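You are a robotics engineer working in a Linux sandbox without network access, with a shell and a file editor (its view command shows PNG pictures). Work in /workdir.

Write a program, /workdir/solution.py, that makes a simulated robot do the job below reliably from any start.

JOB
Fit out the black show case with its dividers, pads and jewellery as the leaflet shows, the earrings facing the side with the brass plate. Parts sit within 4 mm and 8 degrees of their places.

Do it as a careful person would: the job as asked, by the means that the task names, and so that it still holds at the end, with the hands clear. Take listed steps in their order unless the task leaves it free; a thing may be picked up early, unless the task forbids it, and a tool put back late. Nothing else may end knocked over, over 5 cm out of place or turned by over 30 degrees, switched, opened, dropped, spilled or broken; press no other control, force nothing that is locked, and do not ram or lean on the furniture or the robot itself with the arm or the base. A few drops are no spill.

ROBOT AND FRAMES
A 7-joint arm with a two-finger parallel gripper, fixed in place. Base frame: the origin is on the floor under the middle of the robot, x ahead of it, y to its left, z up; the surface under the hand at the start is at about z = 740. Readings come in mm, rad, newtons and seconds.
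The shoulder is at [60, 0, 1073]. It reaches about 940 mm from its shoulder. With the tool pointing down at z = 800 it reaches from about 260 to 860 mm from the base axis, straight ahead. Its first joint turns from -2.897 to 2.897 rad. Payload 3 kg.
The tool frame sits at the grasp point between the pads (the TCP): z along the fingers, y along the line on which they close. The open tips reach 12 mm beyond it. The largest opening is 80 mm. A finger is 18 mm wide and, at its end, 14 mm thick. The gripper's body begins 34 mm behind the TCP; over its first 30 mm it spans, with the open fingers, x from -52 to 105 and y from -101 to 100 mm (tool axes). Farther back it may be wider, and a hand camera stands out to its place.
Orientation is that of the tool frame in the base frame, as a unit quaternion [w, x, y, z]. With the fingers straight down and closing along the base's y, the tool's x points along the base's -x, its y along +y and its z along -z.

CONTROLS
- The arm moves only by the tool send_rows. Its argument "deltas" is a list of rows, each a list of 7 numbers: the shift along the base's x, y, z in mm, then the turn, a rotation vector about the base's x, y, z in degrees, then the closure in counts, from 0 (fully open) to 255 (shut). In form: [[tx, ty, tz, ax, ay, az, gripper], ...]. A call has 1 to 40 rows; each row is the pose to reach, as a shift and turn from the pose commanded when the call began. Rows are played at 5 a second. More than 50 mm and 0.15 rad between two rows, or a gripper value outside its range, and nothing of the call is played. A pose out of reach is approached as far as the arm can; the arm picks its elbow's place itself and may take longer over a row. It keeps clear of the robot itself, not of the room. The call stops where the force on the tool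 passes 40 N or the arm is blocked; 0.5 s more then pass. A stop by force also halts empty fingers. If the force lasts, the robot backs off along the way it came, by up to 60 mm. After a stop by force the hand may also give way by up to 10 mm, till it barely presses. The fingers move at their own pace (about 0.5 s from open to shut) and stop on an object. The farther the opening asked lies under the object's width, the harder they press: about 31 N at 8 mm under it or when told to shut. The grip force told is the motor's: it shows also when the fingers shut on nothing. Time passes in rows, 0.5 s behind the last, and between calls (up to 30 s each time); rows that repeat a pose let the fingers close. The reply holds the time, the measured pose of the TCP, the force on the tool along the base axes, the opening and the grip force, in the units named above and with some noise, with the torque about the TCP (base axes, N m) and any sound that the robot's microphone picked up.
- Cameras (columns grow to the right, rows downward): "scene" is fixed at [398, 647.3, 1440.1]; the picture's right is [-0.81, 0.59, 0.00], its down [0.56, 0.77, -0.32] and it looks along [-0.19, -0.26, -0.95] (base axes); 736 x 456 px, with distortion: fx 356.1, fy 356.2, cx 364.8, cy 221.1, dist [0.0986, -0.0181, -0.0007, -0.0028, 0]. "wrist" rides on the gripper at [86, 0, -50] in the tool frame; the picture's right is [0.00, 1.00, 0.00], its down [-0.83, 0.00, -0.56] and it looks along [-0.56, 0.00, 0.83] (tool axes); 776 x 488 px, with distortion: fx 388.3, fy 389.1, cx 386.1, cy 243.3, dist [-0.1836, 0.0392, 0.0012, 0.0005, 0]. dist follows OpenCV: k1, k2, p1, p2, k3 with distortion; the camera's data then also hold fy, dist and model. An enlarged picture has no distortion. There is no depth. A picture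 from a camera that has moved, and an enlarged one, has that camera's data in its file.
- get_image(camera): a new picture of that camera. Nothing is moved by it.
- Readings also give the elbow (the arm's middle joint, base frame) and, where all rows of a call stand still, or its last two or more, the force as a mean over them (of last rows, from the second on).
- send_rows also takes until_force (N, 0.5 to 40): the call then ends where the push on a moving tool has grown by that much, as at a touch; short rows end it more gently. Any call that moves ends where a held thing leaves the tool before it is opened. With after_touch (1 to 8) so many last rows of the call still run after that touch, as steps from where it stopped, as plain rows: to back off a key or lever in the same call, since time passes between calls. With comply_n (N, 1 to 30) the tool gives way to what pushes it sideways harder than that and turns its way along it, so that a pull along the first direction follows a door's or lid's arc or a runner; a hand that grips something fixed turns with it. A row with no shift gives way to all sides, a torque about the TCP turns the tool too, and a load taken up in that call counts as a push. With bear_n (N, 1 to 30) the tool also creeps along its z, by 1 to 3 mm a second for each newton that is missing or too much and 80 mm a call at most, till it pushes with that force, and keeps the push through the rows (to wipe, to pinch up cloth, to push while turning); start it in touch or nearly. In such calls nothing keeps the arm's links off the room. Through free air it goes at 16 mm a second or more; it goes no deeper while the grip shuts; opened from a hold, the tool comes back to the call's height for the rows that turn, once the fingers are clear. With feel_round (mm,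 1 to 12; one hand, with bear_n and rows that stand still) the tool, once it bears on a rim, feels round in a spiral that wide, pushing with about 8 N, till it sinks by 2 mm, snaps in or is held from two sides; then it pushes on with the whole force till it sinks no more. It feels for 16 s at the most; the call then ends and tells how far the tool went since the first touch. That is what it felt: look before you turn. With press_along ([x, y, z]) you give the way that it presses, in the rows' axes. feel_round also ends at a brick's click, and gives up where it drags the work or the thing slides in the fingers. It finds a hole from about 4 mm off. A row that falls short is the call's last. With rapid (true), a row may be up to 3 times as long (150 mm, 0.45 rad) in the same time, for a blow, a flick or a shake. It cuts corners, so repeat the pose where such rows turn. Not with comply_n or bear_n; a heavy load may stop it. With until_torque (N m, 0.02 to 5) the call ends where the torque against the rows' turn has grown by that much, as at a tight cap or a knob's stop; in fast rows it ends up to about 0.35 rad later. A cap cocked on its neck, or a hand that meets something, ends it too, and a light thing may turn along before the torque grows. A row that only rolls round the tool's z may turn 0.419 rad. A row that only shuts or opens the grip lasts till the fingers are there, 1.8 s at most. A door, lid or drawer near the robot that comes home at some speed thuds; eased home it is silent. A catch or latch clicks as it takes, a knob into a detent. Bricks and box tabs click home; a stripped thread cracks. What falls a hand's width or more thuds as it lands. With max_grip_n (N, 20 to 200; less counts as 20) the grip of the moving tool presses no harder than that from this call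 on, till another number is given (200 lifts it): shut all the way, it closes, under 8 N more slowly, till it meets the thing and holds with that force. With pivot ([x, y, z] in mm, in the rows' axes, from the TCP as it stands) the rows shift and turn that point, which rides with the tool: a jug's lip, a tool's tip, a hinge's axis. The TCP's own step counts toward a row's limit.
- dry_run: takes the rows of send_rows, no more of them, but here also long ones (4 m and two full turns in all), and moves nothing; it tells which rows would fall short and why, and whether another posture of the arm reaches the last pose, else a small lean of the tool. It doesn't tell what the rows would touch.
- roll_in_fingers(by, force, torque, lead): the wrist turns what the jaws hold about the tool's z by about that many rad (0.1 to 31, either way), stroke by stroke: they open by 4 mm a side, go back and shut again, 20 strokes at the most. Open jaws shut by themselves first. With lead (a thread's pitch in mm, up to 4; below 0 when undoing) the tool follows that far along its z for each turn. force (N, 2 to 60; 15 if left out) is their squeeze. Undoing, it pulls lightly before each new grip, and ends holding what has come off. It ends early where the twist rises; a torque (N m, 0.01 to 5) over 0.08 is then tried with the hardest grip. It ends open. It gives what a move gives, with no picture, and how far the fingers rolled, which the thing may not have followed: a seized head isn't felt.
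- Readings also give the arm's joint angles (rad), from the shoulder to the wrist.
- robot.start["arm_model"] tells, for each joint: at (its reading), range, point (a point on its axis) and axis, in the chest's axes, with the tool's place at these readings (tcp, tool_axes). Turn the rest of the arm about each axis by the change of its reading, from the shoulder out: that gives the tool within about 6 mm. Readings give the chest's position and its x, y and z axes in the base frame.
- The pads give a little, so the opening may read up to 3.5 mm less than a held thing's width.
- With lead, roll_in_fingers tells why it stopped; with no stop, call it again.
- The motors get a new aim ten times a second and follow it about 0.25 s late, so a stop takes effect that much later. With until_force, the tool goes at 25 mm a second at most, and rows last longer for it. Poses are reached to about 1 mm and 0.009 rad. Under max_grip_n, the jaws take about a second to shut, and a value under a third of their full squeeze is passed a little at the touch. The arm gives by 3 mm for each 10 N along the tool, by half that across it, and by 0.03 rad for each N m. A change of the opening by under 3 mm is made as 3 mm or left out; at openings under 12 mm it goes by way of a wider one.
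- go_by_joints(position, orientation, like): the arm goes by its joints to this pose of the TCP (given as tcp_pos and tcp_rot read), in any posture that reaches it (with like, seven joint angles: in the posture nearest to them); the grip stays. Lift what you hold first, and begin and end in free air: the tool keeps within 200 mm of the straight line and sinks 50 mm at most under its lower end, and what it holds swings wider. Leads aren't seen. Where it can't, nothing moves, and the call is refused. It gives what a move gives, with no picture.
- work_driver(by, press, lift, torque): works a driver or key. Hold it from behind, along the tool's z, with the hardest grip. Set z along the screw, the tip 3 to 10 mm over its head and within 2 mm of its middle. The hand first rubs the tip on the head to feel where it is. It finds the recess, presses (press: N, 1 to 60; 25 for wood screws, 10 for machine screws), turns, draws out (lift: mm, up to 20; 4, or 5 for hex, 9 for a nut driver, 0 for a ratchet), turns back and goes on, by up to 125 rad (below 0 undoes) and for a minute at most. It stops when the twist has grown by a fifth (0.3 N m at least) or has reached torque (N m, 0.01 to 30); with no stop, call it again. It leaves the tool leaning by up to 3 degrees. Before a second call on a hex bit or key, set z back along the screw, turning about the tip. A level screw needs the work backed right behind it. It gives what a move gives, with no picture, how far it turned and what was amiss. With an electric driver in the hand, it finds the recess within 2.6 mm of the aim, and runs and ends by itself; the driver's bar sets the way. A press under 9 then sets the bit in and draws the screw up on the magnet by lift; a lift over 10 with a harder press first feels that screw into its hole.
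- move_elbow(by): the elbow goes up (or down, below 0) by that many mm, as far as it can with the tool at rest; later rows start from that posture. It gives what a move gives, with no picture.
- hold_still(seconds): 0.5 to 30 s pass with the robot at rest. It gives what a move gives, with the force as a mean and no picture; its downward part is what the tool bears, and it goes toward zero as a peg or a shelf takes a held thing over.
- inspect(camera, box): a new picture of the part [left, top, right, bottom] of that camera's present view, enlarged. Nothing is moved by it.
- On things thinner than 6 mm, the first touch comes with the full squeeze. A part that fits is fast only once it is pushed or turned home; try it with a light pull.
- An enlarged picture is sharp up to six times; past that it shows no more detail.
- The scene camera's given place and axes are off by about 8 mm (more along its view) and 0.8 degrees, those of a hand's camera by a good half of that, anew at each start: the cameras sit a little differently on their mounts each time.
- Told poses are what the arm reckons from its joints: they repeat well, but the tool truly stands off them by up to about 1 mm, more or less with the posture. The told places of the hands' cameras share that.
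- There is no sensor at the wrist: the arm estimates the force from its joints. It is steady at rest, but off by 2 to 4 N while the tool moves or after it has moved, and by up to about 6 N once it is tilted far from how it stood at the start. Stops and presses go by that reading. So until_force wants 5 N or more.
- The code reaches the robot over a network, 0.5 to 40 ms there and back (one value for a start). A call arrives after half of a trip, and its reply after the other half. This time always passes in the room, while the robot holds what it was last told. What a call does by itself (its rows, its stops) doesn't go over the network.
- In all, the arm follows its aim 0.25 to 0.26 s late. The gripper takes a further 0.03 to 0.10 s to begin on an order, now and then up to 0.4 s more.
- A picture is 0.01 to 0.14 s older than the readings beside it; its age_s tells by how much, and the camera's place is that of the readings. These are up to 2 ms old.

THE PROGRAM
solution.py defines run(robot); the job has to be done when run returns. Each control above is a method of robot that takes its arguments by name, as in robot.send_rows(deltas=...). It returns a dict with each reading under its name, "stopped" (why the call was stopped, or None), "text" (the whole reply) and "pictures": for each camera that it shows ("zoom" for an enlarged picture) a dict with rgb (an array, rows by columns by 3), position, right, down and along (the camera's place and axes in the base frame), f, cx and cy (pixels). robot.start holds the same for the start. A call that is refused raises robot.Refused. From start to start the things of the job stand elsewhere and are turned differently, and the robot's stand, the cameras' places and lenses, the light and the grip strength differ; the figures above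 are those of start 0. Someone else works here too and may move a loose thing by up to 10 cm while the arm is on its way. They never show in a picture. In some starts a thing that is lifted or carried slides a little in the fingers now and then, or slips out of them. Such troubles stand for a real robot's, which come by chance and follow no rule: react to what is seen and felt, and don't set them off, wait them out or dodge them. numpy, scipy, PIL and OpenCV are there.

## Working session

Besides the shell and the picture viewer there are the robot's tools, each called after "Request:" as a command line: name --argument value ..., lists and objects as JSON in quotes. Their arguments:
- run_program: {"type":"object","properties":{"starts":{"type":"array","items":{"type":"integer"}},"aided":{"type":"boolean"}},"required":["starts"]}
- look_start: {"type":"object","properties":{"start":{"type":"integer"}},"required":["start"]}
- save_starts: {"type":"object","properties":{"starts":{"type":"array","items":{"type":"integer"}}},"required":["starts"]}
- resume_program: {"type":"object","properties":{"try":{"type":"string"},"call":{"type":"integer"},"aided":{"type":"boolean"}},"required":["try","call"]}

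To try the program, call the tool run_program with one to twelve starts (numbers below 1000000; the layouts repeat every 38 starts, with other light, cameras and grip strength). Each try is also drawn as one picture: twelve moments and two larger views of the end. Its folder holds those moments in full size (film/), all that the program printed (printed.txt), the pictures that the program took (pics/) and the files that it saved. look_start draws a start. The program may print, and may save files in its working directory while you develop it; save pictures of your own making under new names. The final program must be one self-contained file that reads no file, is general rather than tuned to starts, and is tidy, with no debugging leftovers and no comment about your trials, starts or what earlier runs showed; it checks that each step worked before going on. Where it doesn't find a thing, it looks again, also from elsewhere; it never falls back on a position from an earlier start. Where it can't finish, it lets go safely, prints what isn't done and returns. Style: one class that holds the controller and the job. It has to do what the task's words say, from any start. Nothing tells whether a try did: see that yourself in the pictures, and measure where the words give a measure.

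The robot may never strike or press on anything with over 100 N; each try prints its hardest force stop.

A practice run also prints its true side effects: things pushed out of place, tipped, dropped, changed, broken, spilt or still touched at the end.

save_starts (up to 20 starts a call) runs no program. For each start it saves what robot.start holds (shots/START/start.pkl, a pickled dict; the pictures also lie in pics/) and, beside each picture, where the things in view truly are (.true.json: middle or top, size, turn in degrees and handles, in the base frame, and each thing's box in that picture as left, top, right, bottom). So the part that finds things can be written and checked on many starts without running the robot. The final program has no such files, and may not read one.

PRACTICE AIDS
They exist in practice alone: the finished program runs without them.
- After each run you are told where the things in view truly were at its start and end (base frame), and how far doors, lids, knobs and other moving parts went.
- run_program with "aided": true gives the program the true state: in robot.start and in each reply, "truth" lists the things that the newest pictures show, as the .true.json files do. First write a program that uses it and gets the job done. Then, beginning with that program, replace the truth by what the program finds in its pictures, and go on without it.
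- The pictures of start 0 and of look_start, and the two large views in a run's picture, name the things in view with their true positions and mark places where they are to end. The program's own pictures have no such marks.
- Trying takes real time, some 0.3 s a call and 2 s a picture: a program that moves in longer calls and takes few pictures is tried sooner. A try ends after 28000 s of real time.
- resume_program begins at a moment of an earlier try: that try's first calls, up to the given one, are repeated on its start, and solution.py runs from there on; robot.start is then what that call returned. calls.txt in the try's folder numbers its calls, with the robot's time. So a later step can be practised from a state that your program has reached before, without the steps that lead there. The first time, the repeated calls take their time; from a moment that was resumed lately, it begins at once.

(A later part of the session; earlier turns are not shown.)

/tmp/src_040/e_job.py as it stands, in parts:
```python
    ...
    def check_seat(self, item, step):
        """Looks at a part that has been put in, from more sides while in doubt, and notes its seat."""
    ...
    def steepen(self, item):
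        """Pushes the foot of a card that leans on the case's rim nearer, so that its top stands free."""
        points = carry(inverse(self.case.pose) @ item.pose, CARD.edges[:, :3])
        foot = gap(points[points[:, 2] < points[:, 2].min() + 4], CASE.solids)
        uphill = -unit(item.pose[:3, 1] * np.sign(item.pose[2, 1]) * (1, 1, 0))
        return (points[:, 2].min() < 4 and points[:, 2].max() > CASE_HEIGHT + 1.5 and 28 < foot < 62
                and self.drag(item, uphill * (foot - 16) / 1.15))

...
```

Request:
run_program --starts '[301,303,306,309,312,315,318,321]' --aided true

```text
start 301: the program ran to its end; ended at 1654 s after 1011 calls; force stops 1, the hardest at 40 N; side effects: none; picture: runs/040_start301/film.png
truly, at the start (base frame, mm): black show case middle [522.0, 334.0, 764.0], turned -46.0 degrees; long divider middle [422.0, 235.0, 765.0], turned -46.0 degrees; short divider middle [397.0, 211.0, 765.0], turned -46.0 degrees; short divider middle [372.0, 186.0, 765.0], turned -46.0 degrees; cream slotted pad middle [436.0, 532.0, 758.0], turned -4.0 degrees; pink earring card middle [810.0, 105.0, 785.0], turned -46.0 degrees; cream slotted pad middle [353.0, 619.0, 758.0], turned 174.0 degrees; black earring card middle [691.0, 227.0, 785.0], turned -46.0 degrees; cream slotted pad middle [285.0, 389.0, 758.0], turned -141.0 degrees; teal earring card middle [751.0, 166.0, 785.0], turned -46.0 degrees; blue finger pad middle [258.0, 509.0, 770.0], turned -46.0 degrees; gold band ring middle [151.0, 506.0, 753.0], turned -53.0 degrees; narrow gold bangle middle [254.0, 286.0, 755.0], turned -140.0 degrees; blue finger pad middle [654.0, 169.0, 770.0], turned -50.0 degrees; silver band ring middle [662.0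, -33.0, 753.0], turned 8.0 degrees; narrow silver bangle middle [584.0, 55.0, 755.0], turned -44.0 degrees
truly, at the end (base frame, mm): black show case middle [521.0, 333.0, 764.0], turned -46.0 degrees; long divider middle [522.0, 333.0, 766.0], turned -46.0 degrees; short divider middle [549.0, 304.0, 766.0], turned -136.0 degrees; short divider middle [494.0, 362.0, 766.0], turned -136.0 degrees; cream slotted pad middle [550.0, 361.0, 764.0], turned -46.0 degrees; pink earring card middle [491.0, 416.0, 794.0], turned -46.0 degrees; cream slotted pad middle [606.0, 303.0, 764.0], turned 134.0 degrees; black earring card middle [669.0, 206.0, 757.0], turned -46.0 degrees; cream slotted pad middle [494.0, 418.0, 764.0], turned -46.0 degrees; teal earring card middle [604.0, 301.0, 794.0], turned -46.0 degrees; blue finger pad middle [437.0, 362.0, 776.0], turned -46.0 degrees; gold band ring middle [437.0, 363.0, 764.0], turned -84.0 degrees; narrow gold bangle middle [492.0, 305.0, 778.0], turned -144.0 degrees; blue finger pad middle [549.0, 247.0, 776.0], turned -46.0 degrees; silver band ring middle [540.0, 238.0, 771.0], turned -47.0 degrees; narrow silver bangle middle [492.0, 304.0, 766.0], turned -29.0 degrees
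FAILED card black
seated 15 real 2379

start 303: the program ran to its end; ended at 1721 s after 1076 calls; force stops 0; side effects: none; picture: runs/040_start303/film.png
truly, at the start (base frame, mm): black show case middle [591.0, 421.0, 764.0], turned -46.0 degrees; long divider middle [491.0, 324.0, 765.0], turned -46.0 degrees; short divider middle [466.0, 299.0, 765.0], turned -46.0 degrees; short divider middle [440.0, 275.0, 765.0], turned -46.0 degrees; cream slotted pad middle [484.0, 596.0, 758.0], turned -46.0 degrees; pink earring card middle [878.0, 191.0, 785.0], turned -46.0 degrees; cream slotted pad middle [408.0, 675.0, 758.0], turned -46.0 degrees; black earring card middle [760.0, 313.0, 785.0], turned -46.0 degrees; cream slotted pad middle [348.0, 460.0, 758.0], turned 120.0 degrees; teal earring card middle [819.0, 252.0, 785.0], turned -46.0 degrees; blue finger pad middle [329.0, 599.0, 770.0], turned -46.0 degrees; gold band ring middle [236.0, 519.0, 753.0], turned -168.0 degrees; narrow gold bangle middle [268.0, 396.0, 752.0], turned -107.0 degrees; blue finger pad middle [693.0, 205.0, 770.0], turned 139.0 degrees; silver band ring middle [664.0, 136.0, 753.0], turned -159.0 degrees; narrow silver bangle middle [602.0, 61.0, 753.0], turned -115.0 degrees
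truly, at the end (base frame, mm): black show case middle [593.0, 422.0, 764.0], turned -45.0 degrees; long divider middle [593.0, 421.0, 766.0], turned -45.0 degrees; short divider middle [621.0, 393.0, 766.0], turned -135.0 degrees; short divider middle [565.0, 450.0, 766.0], turned -136.0 degrees; cream slotted pad middle [621.0, 450.0, 764.0], turned -45.0 degrees; pink earring card middle [563.0, 504.0, 794.0], turned -45.0 degrees; cream slotted pad middle [678.0, 394.0, 764.0], turned 135.0 degrees; black earring card middle [671.0, 386.0, 777.0], turned -45.0 degrees; cream slotted pad middle [565.0, 507.0, 764.0], turned 135.0 degrees; teal earring card middle [701.0, 130.0, 752.0], turned -44.0 degrees; blue finger pad middle [508.0, 451.0, 776.0], turned -45.0 degrees; gold band ring middle [507.0, 451.0, 764.0], turned 178.0 degrees; narrow gold bangle middle [564.0, 394.0, 778.0], turned -107.0 degrees; blue finger pad middle [620.0, 338.0, 776.0], turned 135.0 degrees; silver band ring middle [621.0, 338.0, 764.0], turned -157.0 degrees; narrow silver bangle middle [565.0, 395.0, 766.0], turned -101.0 degrees
FAILED card black
FAILED card teal
home True
seated 14 real 2787

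start 306: the program ran to its end; ended at 1692 s after 1019 calls; force stops 1, the hardest at 40 N; side effects: none; picture: runs/040_start306/film.png
truly, at the start (base frame, mm): black show case middle [558.0, 7.0, 764.0], turned -90.0 degrees; long divider middle [418.0, 8.0, 765.0], turned -90.0 degrees; short divider middle [383.0, 8.0, 765.0], turned -90.0 degrees; short divider middle [348.0, 8.0, 765.0], turned -90.0 degrees; cream slotted pad middle [615.0, 204.0, 758.0], turned 149.0 degrees; pink earring card middle [602.0, -358.0, 785.0], turned -90.0 degrees; cream slotted pad middle [605.0, 317.0, 758.0], turned -90.0 degrees; black earring card middle [603.0, -188.0, 785.0], turned -90.0 degrees; cream slotted pad middle [484.0, 218.0, 758.0], turned -91.0 degrees; teal earring card middle [602.0, -273.0, 785.0], turned -90.0 degrees; blue finger pad middle [480.0, 392.0, 770.0], turned 177.0 degrees; gold band ring middle [372.0, 199.0, 753.0], turned -101.0 degrees; narrow gold bangle middle [335.0, 302.0, 755.0], turned 78.0 degrees; blue finger pad middle [468.0, -173.0, 770.0], turned 2.0 degrees; silver band ring middle [534.0, -249.0, 753.0], turned -104.0 degrees; narrow silver bangle middle [395.0, -322.0, 755.0], turned 38.0 degrees
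truly, at the end (base frame, mm): black show case middle [558.0, 7.0, 764.0], turned -90.0 degrees; long divider middle [558.0, 7.0, 766.0], turned -90.0 degrees; short divider middle [558.0, -33.0, 766.0], turned 180.0 degrees; short divider middle [558.0, 47.0, 766.0], turned 180.0 degrees; cream slotted pad middle [598.0, 7.0, 764.0], turned -90.0 degrees; pink earring card middle [555.0, -169.0, 760.0], turned -83.0 degrees; cream slotted pad middle [598.0, -74.0, 764.0], turned 90.0 degrees; black earring card middle [575.0, -132.0, 769.0], turned -89.0 degrees; cream slotted pad middle [599.0, 87.0, 764.0], turned -90.0 degrees; teal earring card middle [560.0, -174.0, 756.0], turned -86.0 degrees; blue finger pad middle [518.0, -73.0, 776.0], turned 180.0 degrees; gold band ring middle [519.0, 88.0, 764.0], turned -115.0 degrees; narrow gold bangle middle [518.0, 8.0, 778.0], turned 48.0 degrees; blue finger pad middle [518.0, 88.0, 776.0], turned 0.0 degrees; silver band ring middle [518.0, -73.0, 764.0], turned -105.0 degrees; narrow silver bangle middle [518.0, 6.0, 766.0], turned 54.0 degrees
FAILED card black
FAILED card teal
FAILED card pink
seated 13 real 2513

start 309: the program ran to its end; ended at 774 s after 349 calls; force stops 0; side effects: none; picture: runs/040_start309/film.png
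truly, at the start (base frame, mm): black show case middle [447.0, 434.0, 764.0], turned -44.0 degrees; long divider middle [350.0, 334.0, 765.0], turned -44.0 degrees; short divider middle [325.0, 309.0, 765.0], turned -44.0 degrees; short divider middle [301.0, 283.0, 765.0], turned -44.0 degrees; cream slotted pad middle [346.0, 624.0, 758.0], turned 170.0 degrees; pink earring card middle [741.0, 213.0, 785.0], turned -44.0 degrees; cream slotted pad middle [254.0, 720.0, 758.0], turned 55.0 degrees; black earring card middle [619.0, 331.0, 785.0], turned -44.0 degrees; cream slotted pad middle [258.0, 545.0, 758.0], turned -133.0 degrees; teal earring card middle [680.0, 272.0, 785.0], turned -44.0 degrees; blue finger pad middle [92.0, 623.0, 770.0], turned -149.0 degrees; gold band ring middle [226.0, 403.0, 753.0], turned -93.0 degrees; narrow gold bangle middle [42.0, 514.0, 755.0], turned -41.0 degrees; blue finger pad middle [546.0, 248.0, 770.0], turned -44.0 degrees; silver band ring middle [417.0, 220.0, 753.0], turned -65.0 degrees; narrow silver bangle middle [534.0, 103.0, 755.0], turned -65.0 degrees
truly, at the end (base frame, mm): black show case middle [448.0, 434.0, 764.0], turned -44.0 degrees; long divider middle [448.0, 434.0, 766.0], turned -44.0 degrees; short divider middle [390.0, 341.0, 760.0], turned -55.0 degrees; short divider middle [419.0, 462.0, 766.0], turned -134.0 degrees; cream slotted pad middle [346.0, 624.0, 758.0], turned 170.0 degrees; pink earring card middle [741.0, 213.0, 785.0], turned -44.0 degrees; cream slotted pad middle [254.0, 721.0, 758.0], turned 55.0 degrees; black earring card middle [619.0, 331.0, 785.0], turned -44.0 degrees; cream slotted pad middle [258.0, 545.0, 758.0], turned -133.0 degrees; teal earring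 card middle [680.0, 272.0, 785.0], turned -44.0 degrees; blue finger pad middle [93.0, 623.0, 770.0], turned -149.0 degrees; gold band ring middle [227.0, 403.0, 753.0], turned -93.0 degrees; narrow gold bangle middle [42.0, 514.0, 755.0], turned -41.0 degrees; blue finger pad middle [546.0, 248.0, 770.0], turned -44.0 degrees; silver band ring middle [417.0, 220.0, 753.0], turned -65.0 degrees; narrow silver bangle middle [535.0, 103.0, 755.0], turned -65.0 degrees
FAILED short pale wood
seated 2 real 1767

start 312: the program ran to its end; ended at 5367 s after 3491 calls; force stops 1, the hardest at 40 N; side effects: none; picture: runs/040_start312/film.png
truly, at the start (base frame, mm): black show case middle [491.0, 366.0, 764.0], turned -45.0 degrees; long divider middle [392.0, 268.0, 765.0], turned -45.0 degrees; short divider middle [367.0, 243.0, 765.0], turned -45.0 degrees; short divider middle [342.0, 219.0, 765.0], turned -45.0 degrees; cream slotted pad middle [397.0, 568.0, 758.0], turned 118.0 degrees; pink earring card middle [781.0, 139.0, 785.0], turned -45.0 degrees; cream slotted pad middle [305.0, 618.0, 758.0], turned -45.0 degrees; black earring card middle [661.0, 260.0, 785.0], turned -45.0 degrees; cream slotted pad middle [304.0, 463.0, 758.0], turned -45.0 degrees; teal earring card middle [721.0, 200.0, 785.0], turned -45.0 degrees; blue finger pad middle [132.0, 466.0, 770.0], turned 101.0 degrees; gold band ring middle [157.0, 601.0, 753.0], turned -24.0 degrees; narrow gold bangle middle [169.0, 335.0, 752.0], turned 104.0 degrees; blue finger pad middle [586.0, 179.0, 770.0], turned -45.0 degrees; silver band ring middle [441.0, 109.0, 753.0], turned 95.0 degrees; narrow silver bangle middle [520.0, 2.0, 755.0], turned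 -65.0 degrees
truly, at the end (base frame, mm): black show case middle [499.0, 372.0, 764.0], turned -43.0 degrees; long divider middle [499.0, 372.0, 766.0], turned -43.0 degrees; short divider middle [528.0, 345.0, 766.0], turned -133.0 degrees; short divider middle [470.0, 399.0, 766.0], turned -133.0 degrees; cream slotted pad middle [526.0, 402.0, 764.0], turned 137.0 degrees; pink earring card middle [467.0, 452.0, 794.0], turned -43.0 degrees; cream slotted pad middle [586.0, 347.0, 764.0], turned 137.0 degrees; black earring card middle [525.0, 408.0, 795.0], turned 47.0 degrees; cream slotted pad middle [468.0, 456.0, 764.0], turned -43.0 degrees; teal earring card middle [580.0, -22.0, 752.0], turned -45.0 degrees; blue finger pad middle [413.0, 398.0, 776.0], turned 47.0 degrees; gold band ring middle [413.0, 398.0, 764.0], turned -37.0 degrees; narrow gold bangle middle [473.0, 342.0, 778.0], turned 88.0 degrees; blue finger pad middle [530.0, 288.0, 776.0], turned -43.0 degrees; silver band ring middle [529.0, 288.0, 764.0], turned 97.0 degrees; narrow silver bangle middle [471.0, 344.0, 766.0], turned -49.0 degrees
FAILED card black
FAILED card teal
seated 14 real 6481

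start 315: the program ran to its end; ended at 1509 s after 994 calls; force stops 0; side effects: none; picture: runs/040_start315/film.png
truly, at the start (base frame, mm): black show case middle [724.0, -152.0, 764.0], turned -89.0 degrees; long divider middle [584.0, -156.0, 765.0], turned -89.0 degrees; short divider middle [549.0, -156.0, 765.0], turned -89.0 degrees; short divider middle [514.0, -157.0, 765.0], turned -89.0 degrees; cream slotted pad middle [765.0, 48.0, 758.0], turned -89.0 degrees; pink earring card middle [778.0, -516.0, 785.0], turned -89.0 degrees; cream slotted pad middle [816.0, 175.0, 758.0], turned 61.0 degrees; black earring card middle [774.0, -346.0, 785.0], turned -89.0 degrees; cream slotted pad middle [588.0, 128.0, 758.0], turned -14.0 degrees; teal earring card middle [776.0, -431.0, 785.0], turned -89.0 degrees; blue finger pad middle [650.0, 253.0, 770.0], turned 44.0 degrees; gold band ring middle [476.0, 116.0, 750.0], turned -139.0 degrees; narrow gold bangle middle [511.0, -26.0, 755.0], turned -165.0 degrees; blue finger pad middle [663.0, -354.0, 770.0], turned -89.0 degrees; silver band ring middle [702.0, -533.0, 753.0], turned -6.0 degrees; narrow silver bangle middle [521.0, -503.0, 755.0], turned -18.0 degrees
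truly, at the end (base frame, mm): black show case middle [724.0, -153.0, 764.0], turned -89.0 degrees; long divider middle [724.0, -153.0, 766.0], turned -89.0 degrees; short divider middle [725.0, -193.0, 766.0], turned -179.0 degrees; short divider middle [723.0, -113.0, 766.0], turned 1.0 degrees; cream slotted pad middle [763.0, -152.0, 764.0], turned -89.0 degrees; pink earring card middle [758.0, -71.0, 794.0], turned -89.0 degrees; cream slotted pad middle [765.0, -232.0, 764.0], turned -89.0 degrees; black earring card middle [760.0, -150.0, 794.0], turned -89.0 degrees; cream slotted pad middle [762.0, -71.0, 764.0], turned 91.0 degrees; teal earring card middle [762.0, -223.0, 794.0], turned -89.0 degrees; blue finger pad middle [682.0, -73.0, 776.0], turned 1.0 degrees; gold band ring middle [682.0, -73.0, 764.0], turned -144.0 degrees; narrow gold bangle middle [684.0, -153.0, 778.0], turned -165.0 degrees; blue finger pad middle [685.0, -233.0, 776.0], turned -89.0 degrees; silver band ring middle [686.0, -234.0, 764.0], turned 2.0 degrees; narrow silver bangle middle [683.0, -154.0, 766.0], turned -3.0 degrees
home True
seated 16 real 2108

start 318: the program ran to its end; ended at 2426 s after 2076 calls; force stops 0; side effects: none; picture: runs/040_start318/film.png
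truly, at the start (base frame, mm): black show case middle [600.0, 345.0, 764.0], turned -44.0 degrees; long divider middle [503.0, 243.0, 765.0], turned -44.0 degrees; short divider middle [479.0, 218.0, 765.0], turned -44.0 degrees; short divider middle [455.0, 193.0, 765.0], turned -44.0 degrees; cream slotted pad middle [504.0, 518.0, 758.0], turned 38.0 degrees; pink earring card middle [896.0, 126.0, 785.0], turned -44.0 degrees; cream slotted pad middle [413.0, 630.0, 758.0], turned -86.0 degrees; black earring card middle [773.0, 243.0, 785.0], turned -44.0 degrees; cream slotted pad middle [410.0, 436.0, 758.0], turned -44.0 degrees; teal earring card middle [834.0, 185.0, 785.0], turned -44.0 degrees; blue finger pad middle [253.0, 554.0, 770.0], turned 134.0 degrees; gold band ring middle [234.0, 353.0, 744.0], turned -76.0 degrees; narrow gold bangle middle [315.0, 298.0, 755.0], turned -26.0 degrees; blue finger pad middle [700.0, 160.0, 770.0], turned -44.0 degrees; silver band ring middle [774.0, -36.0, 753.0], turned 151.0 degrees; narrow silver bangle middle [642.0, 8.0, 755.0], turned 165.0 degrees
truly, at the end (base frame, mm): black show case middle [614.0, 324.0, 764.0], turned -45.0 degrees; long divider middle [614.0, 324.0, 766.0], turned -45.0 degrees; short divider middle [642.0, 296.0, 766.0], turned -135.0 degrees; short divider middle [586.0, 352.0, 766.0], turned -135.0 degrees; cream slotted pad middle [642.0, 353.0, 764.0], turned 135.0 degrees; pink earring card middle [787.0, 265.0, 763.0], turned 46.0 degrees; cream slotted pad middle [699.0, 295.0, 764.0], turned 135.0 degrees; black earring card middle [696.0, 274.0, 777.0], turned -45.0 degrees; cream slotted pad middle [586.0, 409.0, 764.0], turned -45.0 degrees; teal earring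 card middle [810.0, 299.0, 750.0], turned -41.0 degrees; blue finger pad middle [529.0, 353.0, 776.0], turned 135.0 degrees; gold band ring middle [530.0, 353.0, 764.0], turned -78.0 degrees; narrow gold bangle middle [585.0, 296.0, 778.0], turned -43.0 degrees; blue finger pad middle [641.0, 239.0, 776.0], turned -45.0 degrees; silver band ring middle [640.0, 239.0, 764.0], turned 165.0 degrees; narrow silver bangle middle [585.0, 296.0, 766.0], turned 178.0 degrees
FAILED card black
FAILED card teal
FAILED card pink
home True
seated 13 real 3186

start 321: the program ran to its end; ended at 1451 s after 1004 calls; force stops 0; side effects: none; picture: runs/040_start321/film.png
truly, at the start (base frame, mm): black show case middle [563.0, 540.0, 764.0], turned 127.0 degrees; long divider middle [450.0, 428.0, 765.0], turned -47.0 degrees; short divider middle [424.0, 404.0, 765.0], turned -47.0 degrees; short divider middle [399.0, 380.0, 765.0], turned -47.0 degrees; cream slotted pad middle [447.0, 701.0, 758.0], turned -47.0 degrees; pink earring card middle [836.0, 291.0, 785.0], turned -47.0 degrees; cream slotted pad middle [371.0, 781.0, 758.0], turned -47.0 degrees; black earring card middle [719.0, 415.0, 785.0], turned -47.0 degrees; cream slotted pad middle [367.0, 625.0, 758.0], turned -47.0 degrees; teal earring card middle [777.0, 353.0, 785.0], turned -47.0 degrees; blue finger pad middle [212.0, 667.0, 770.0], turned 2.0 degrees; gold band ring middle [474.0, 258.0, 751.0], turned 73.0 degrees; narrow gold bangle middle [289.0, 557.0, 755.0], turned -25.0 degrees; blue finger pad middle [653.0, 351.0, 770.0], turned -68.0 degrees; silver band ring middle [797.0, 213.0, 753.0], turned 170.0 degrees; narrow silver bangle middle [652.0, 143.0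, 755.0], turned -149.0 degrees
truly, at the end (base frame, mm): black show case middle [563.0, 540.0, 764.0], turned 127.0 degrees; long divider middle [563.0, 540.0, 766.0], turned -53.0 degrees; short divider middle [539.0, 572.0, 766.0], turned -143.0 degrees; short divider middle [587.0, 508.0, 766.0], turned -143.0 degrees; cream slotted pad middle [531.0, 516.0, 764.0], turned -54.0 degrees; pink earring card middle [581.0, 453.0, 794.0], turned 127.0 degrees; cream slotted pad middle [484.0, 580.0, 764.0], turned -53.0 degrees; black earring card middle [568.0, 316.0, 752.0], turned -46.0 degrees; cream slotted pad middle [579.0, 452.0, 764.0], turned -53.0 degrees; teal earring card middle [594.0, 267.0, 753.0], turned -29.0 degrees; blue finger pad middle [644.0, 500.0, 776.0], turned -143.0 degrees; gold band ring middle [644.0, 500.0, 764.0], turned -26.0 degrees; narrow gold bangle middle [596.0, 565.0, 778.0], turned -40.0 degrees; blue finger pad middle [548.0, 628.0, 776.0], turned -53.0 degrees; silver band ring middle [548.0, 629.0, 764.0], turned 171.0 degrees; narrow silver bangle middle [596.0, 564.0, 766.0], turned -133.0 degrees
FAILED card black
FAILED card teal
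home True
seated 14 real 2083
```

```bash
cd /workdir; cat > w/c.sh <<'E'
#!/bin/bash
# compact recovery log
grep -E "STRAY|DROP|FAILED|take .*(False|c[0-9]\.[0-9] lean 24)|      drag|steepen.*True|topple|lean_on.*True|stand_up|drag_div|passed its limit|check_seat.*False|Traceback" $1/dev.txt | sed -E 's/( [a-z]{3,4}:[0-9.]+)+//g; s/plan\(c([0-9.]+)[^)]*\)/c\1/; s/ +/ /g; s/STRAY ([a-z]+) .*(found|MISSING) \[[^]]*\] tilt (-?[0-9]+) board (\[[^]]*\]) truth \(\[([0-9.-]+), ([0-9.-]+), ([0-9.]+)\], ([0-9.-]+), ([0-9]+), (.*)\)/S \1 \2 t\3 \4 T z\7 t\9/; s/ found//; s/(drag \[[^]]*\]).*(\[[^]]*\])/\1 lag\2/; s/\.[0-9]*//g; s/ card//g; s/\[ /[/g; s/stopped in row.*/40N/' | cut -c1-70 | uniq | tr '\n' '|' | cut -c1-${2:-1500}; echo
E
for r in 301 303 306 309 315; do echo "## $r"; bash w/c.sh runs/040_start$r 2100; done
```

```text
## 301
DROP pale wood short row 6 at [433 263 831] call 77| S pale t90 [-36 -75 22] T z763 t90| stand_up pale wood short -> True v21| S pale t61 [80 -177 6] T z747 t59| stand_up pale wood short -> True v23| S pale t3 [79 -172 11] T z751 t0|DROP black row 2 at [647 273 875] call 514| S black t106 [194 80 20] T z757 t106| topple black -> False v107| S black t106 [194 80 19] T z757 t106| topple black -> False v109| S black t106 [194 81 19] T z757 t106| topple black -> False v111|FAILED black|DROP teal row 7 at [608 303 882] call 593| S teal t99 [74 57 39] T z777 t100| take teal c3 -> False open 22 v118| topple teal -> True v118| S teal t90 [81 45 40] T z780 t90| take teal c7 -> False open 22 v124| topple teal -> True v124| S teal t90 [82 56 36] T z775 t90| take teal c3 -> True open 4 v131| topple teal -> True v131| S teal t90 [-260 -63 12] T z752 t90| drag [67 -17 0] lag[-1 1 -2]| S teal t90 [-183 -88 13] T z752 t90| drag [-60 -35 -0] lag[-0 -0 -2]| S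 teal t90 [-249 -123 13] T z752 t90| drag [-67 -18 -0] lag[0 0 -2]| S teal t90 [-321 -143 13] T z752 t90| ! call 889 40N| drag [-9 -11 -0] lag[4 -0 -2]| S teal t90 [-327 -150 12] T z752 t90| take teal c2 -> True open 0 v153|DROP pink row 2 at [814 107 898] call 958| S pink t6 [365 113 46] T z785 t6|

## 303
DROP black row 5 at [643 426 879] call 408| S black t90 [56 59 42] T z780 t90| drag [60 35 -0 ] lag[-18 7 -1]| S black t88 [93 80 41] T z779 t88| drag [61 -34 0] lag[-0 -0 -29]| S black t90 [95 66 42] T z780 t90| drag [67 -17 0] lag[-37 66 -1 ]| S black t91 [96 64 41] T z780 t92| take black c3 -> False open 22 v118| S black t92 [86 100 39] T z777 t92| drag [0 -35 0] lag[1 2 -2]| S black t91 [82 85 39] T z777 t90| take black c9 -> False open 22 v129| S black t115 [79 93 44] T z777 t123| topple black -> False v131| S black t123 [80 96 38] T z777 t123| topple black -> False v133| S black t123 [80 96 38] T z777 t123| topple black -> False v135|FAILED black|DROP teal row 8 at [673 392 882] call 795| S teal t90 [72 94 45] T z782 t57| take teal c1 -> False open 44 v144| lean_on_holder teal/teal -> True v144| S teal t90 [80 92 47] T z782 t57| take teal c1 -> False open 43 v148| lean_on_holder teal/teal -> True v148| S teal MISSING t-1 [-41 23 46] T z865 t60|FAILED teal|DROP pink row 2 at [750 154 871] call 999| S pink t7 [365 -28 46] T z785 t6|

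## 306
DROP pale wood long row 0 at [558 -40 819] call 49| S pale t6 [-3 65 39] T z778 t6|DROP pale wood short row 3 at [421 -13 827] call 203| S pale t178 [38 64 27] T z766 t0| stand_up pale wood short -> False v46| drag_divider pale wood short -> False v46| S pale t1 [-5 -97 32] T z772 t0| ! call 471 40N|DROP black row 4 at [601 -57 877] call 555| S black t90 [117 74 43] T z781 t90| take black c9 -> False open 22 v118| S black t90 [130 84 10] T z769 t90| topple black -> False v137| S black t90 [130 84 10] T z769 t90| topple black -> False v139| S black t90 [130 84 10] T z769 t90| topple black -> False v141|FAILED black|DROP teal row 4 at [600 -139 877] call 724| S teal t104 [205 73 18] T z756 t104| S teal t104 [205 73 17] T z756 t104| drag [-35 -0 0 ] lag[-0 -16 -1]| S teal t103 [191 71 17] T z756 t104| drag [-35 -0 0 ] lag[0 -25 -1]| S teal t103 [181 69 17] T z756 t104| topple teal -> False v166| S teal t103 [181 69 17] T z756 t104| topple teal -> False v168| S teal t103 [181 69 17] T z756 t104| topple teal -> False v170|FAILED teal|DROP pink row 8 at [601 -84 876] call 942| S pink t103 [176 62 21] T z760 t103| topple pink -> False v177| S pink t103 [176 62 21] T z760 t103| topple pink -> False v179| S pink t103 [176 62 21] T z760 t103| topple pink -> False v181|FAILED pink|

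## 309
DROP pale wood short row 5 at [351 347 829] call 90| S pale t90 [-8 -68 24] T z763 t90| stand_up pale wood short -> True v27| S pale t58 [81 -178 7] T z747 t58| stand_up pale wood short -> True v29| S pale t31 [83 -169 5] T z749 t38| stand_up pale wood short -> True v31| S pale t3 [81 -173 12] T z751 t0|DROP pale wood short row 6 at [401 346 830] call 201| S pale t172 [22 -42 21] T z760 t170| stand_up pale wood short -> False v46| drag [69 -0 0] lag[-32 30 -1]| drag_divider pale wood short -> True v46| S pale t178 [22 -42 21] T z760 t180| stand_up pale wood short -> False v51| drag [-69 0 -0] lag[51 -53 -1]| drag_divider pale wood short -> True v51| S pale t179 [22 -42 21] T z760 t180| stand_up pale wood short -> False v56| drag_divider pale wood short -> False v56| S pale t179 [22 -42 21] T z760 t180| stand_up pale wood short -> False v63| drag_divider pale wood short -> False v63| S pale t178 [22 -42 21] T z760 t180| stand_up pale wood short -> False v70| drag_divider pale wood short -> False v70|FAILED short pale wood|

## 315
DROP pale wood long row 1 at [724 -97 808] call 52| S pale t1 [-1 65 26] T z766 t0|DROP pale wood short row 6 at [610 -142 831] call 93| S pale t74 [-15 -74 27] T z767 t74| stand_up pale wood short -> True v23| S pale t60 [81 -178 7] T z746 t61| stand_up pale wood short -> True v25| S pale t3 [81 -173 11] T z751 t0|DROP pale wood short row 3 at [589 -177 828] call 207| S pale t1 [2 -96 32] T z772 t0|DROP black row 4 at [766 -215 879 ] call 595| S black t90 [171 52 12] T z752 t90| drag [33 -61 0] lag[0 -0 -0]| S black t90 [217 -12 13] T z752 t90| drag [33 -61 0] lag[1 0 -0]| S black t90 [256 -80 13] T z752 t90| drag [24 -73 0 ] lag[0 0 -0]| S black t90 [284 -162 13] T z752 t90| take black c2 -> True open 0 v133|DROP teal row 6 at [745 -260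 880] call 794| S teal t90 [164 84 9] T z752 t90| lean_on_holder teal/teal -> True v149| S teal t73 [-63 -156 19] T z761 t72| take teal c9 -> True open 1 v151|DROP pink row 2 at [639 -518 898] call 913| S pink t5 [364 -29 45] T z785 t6|
```

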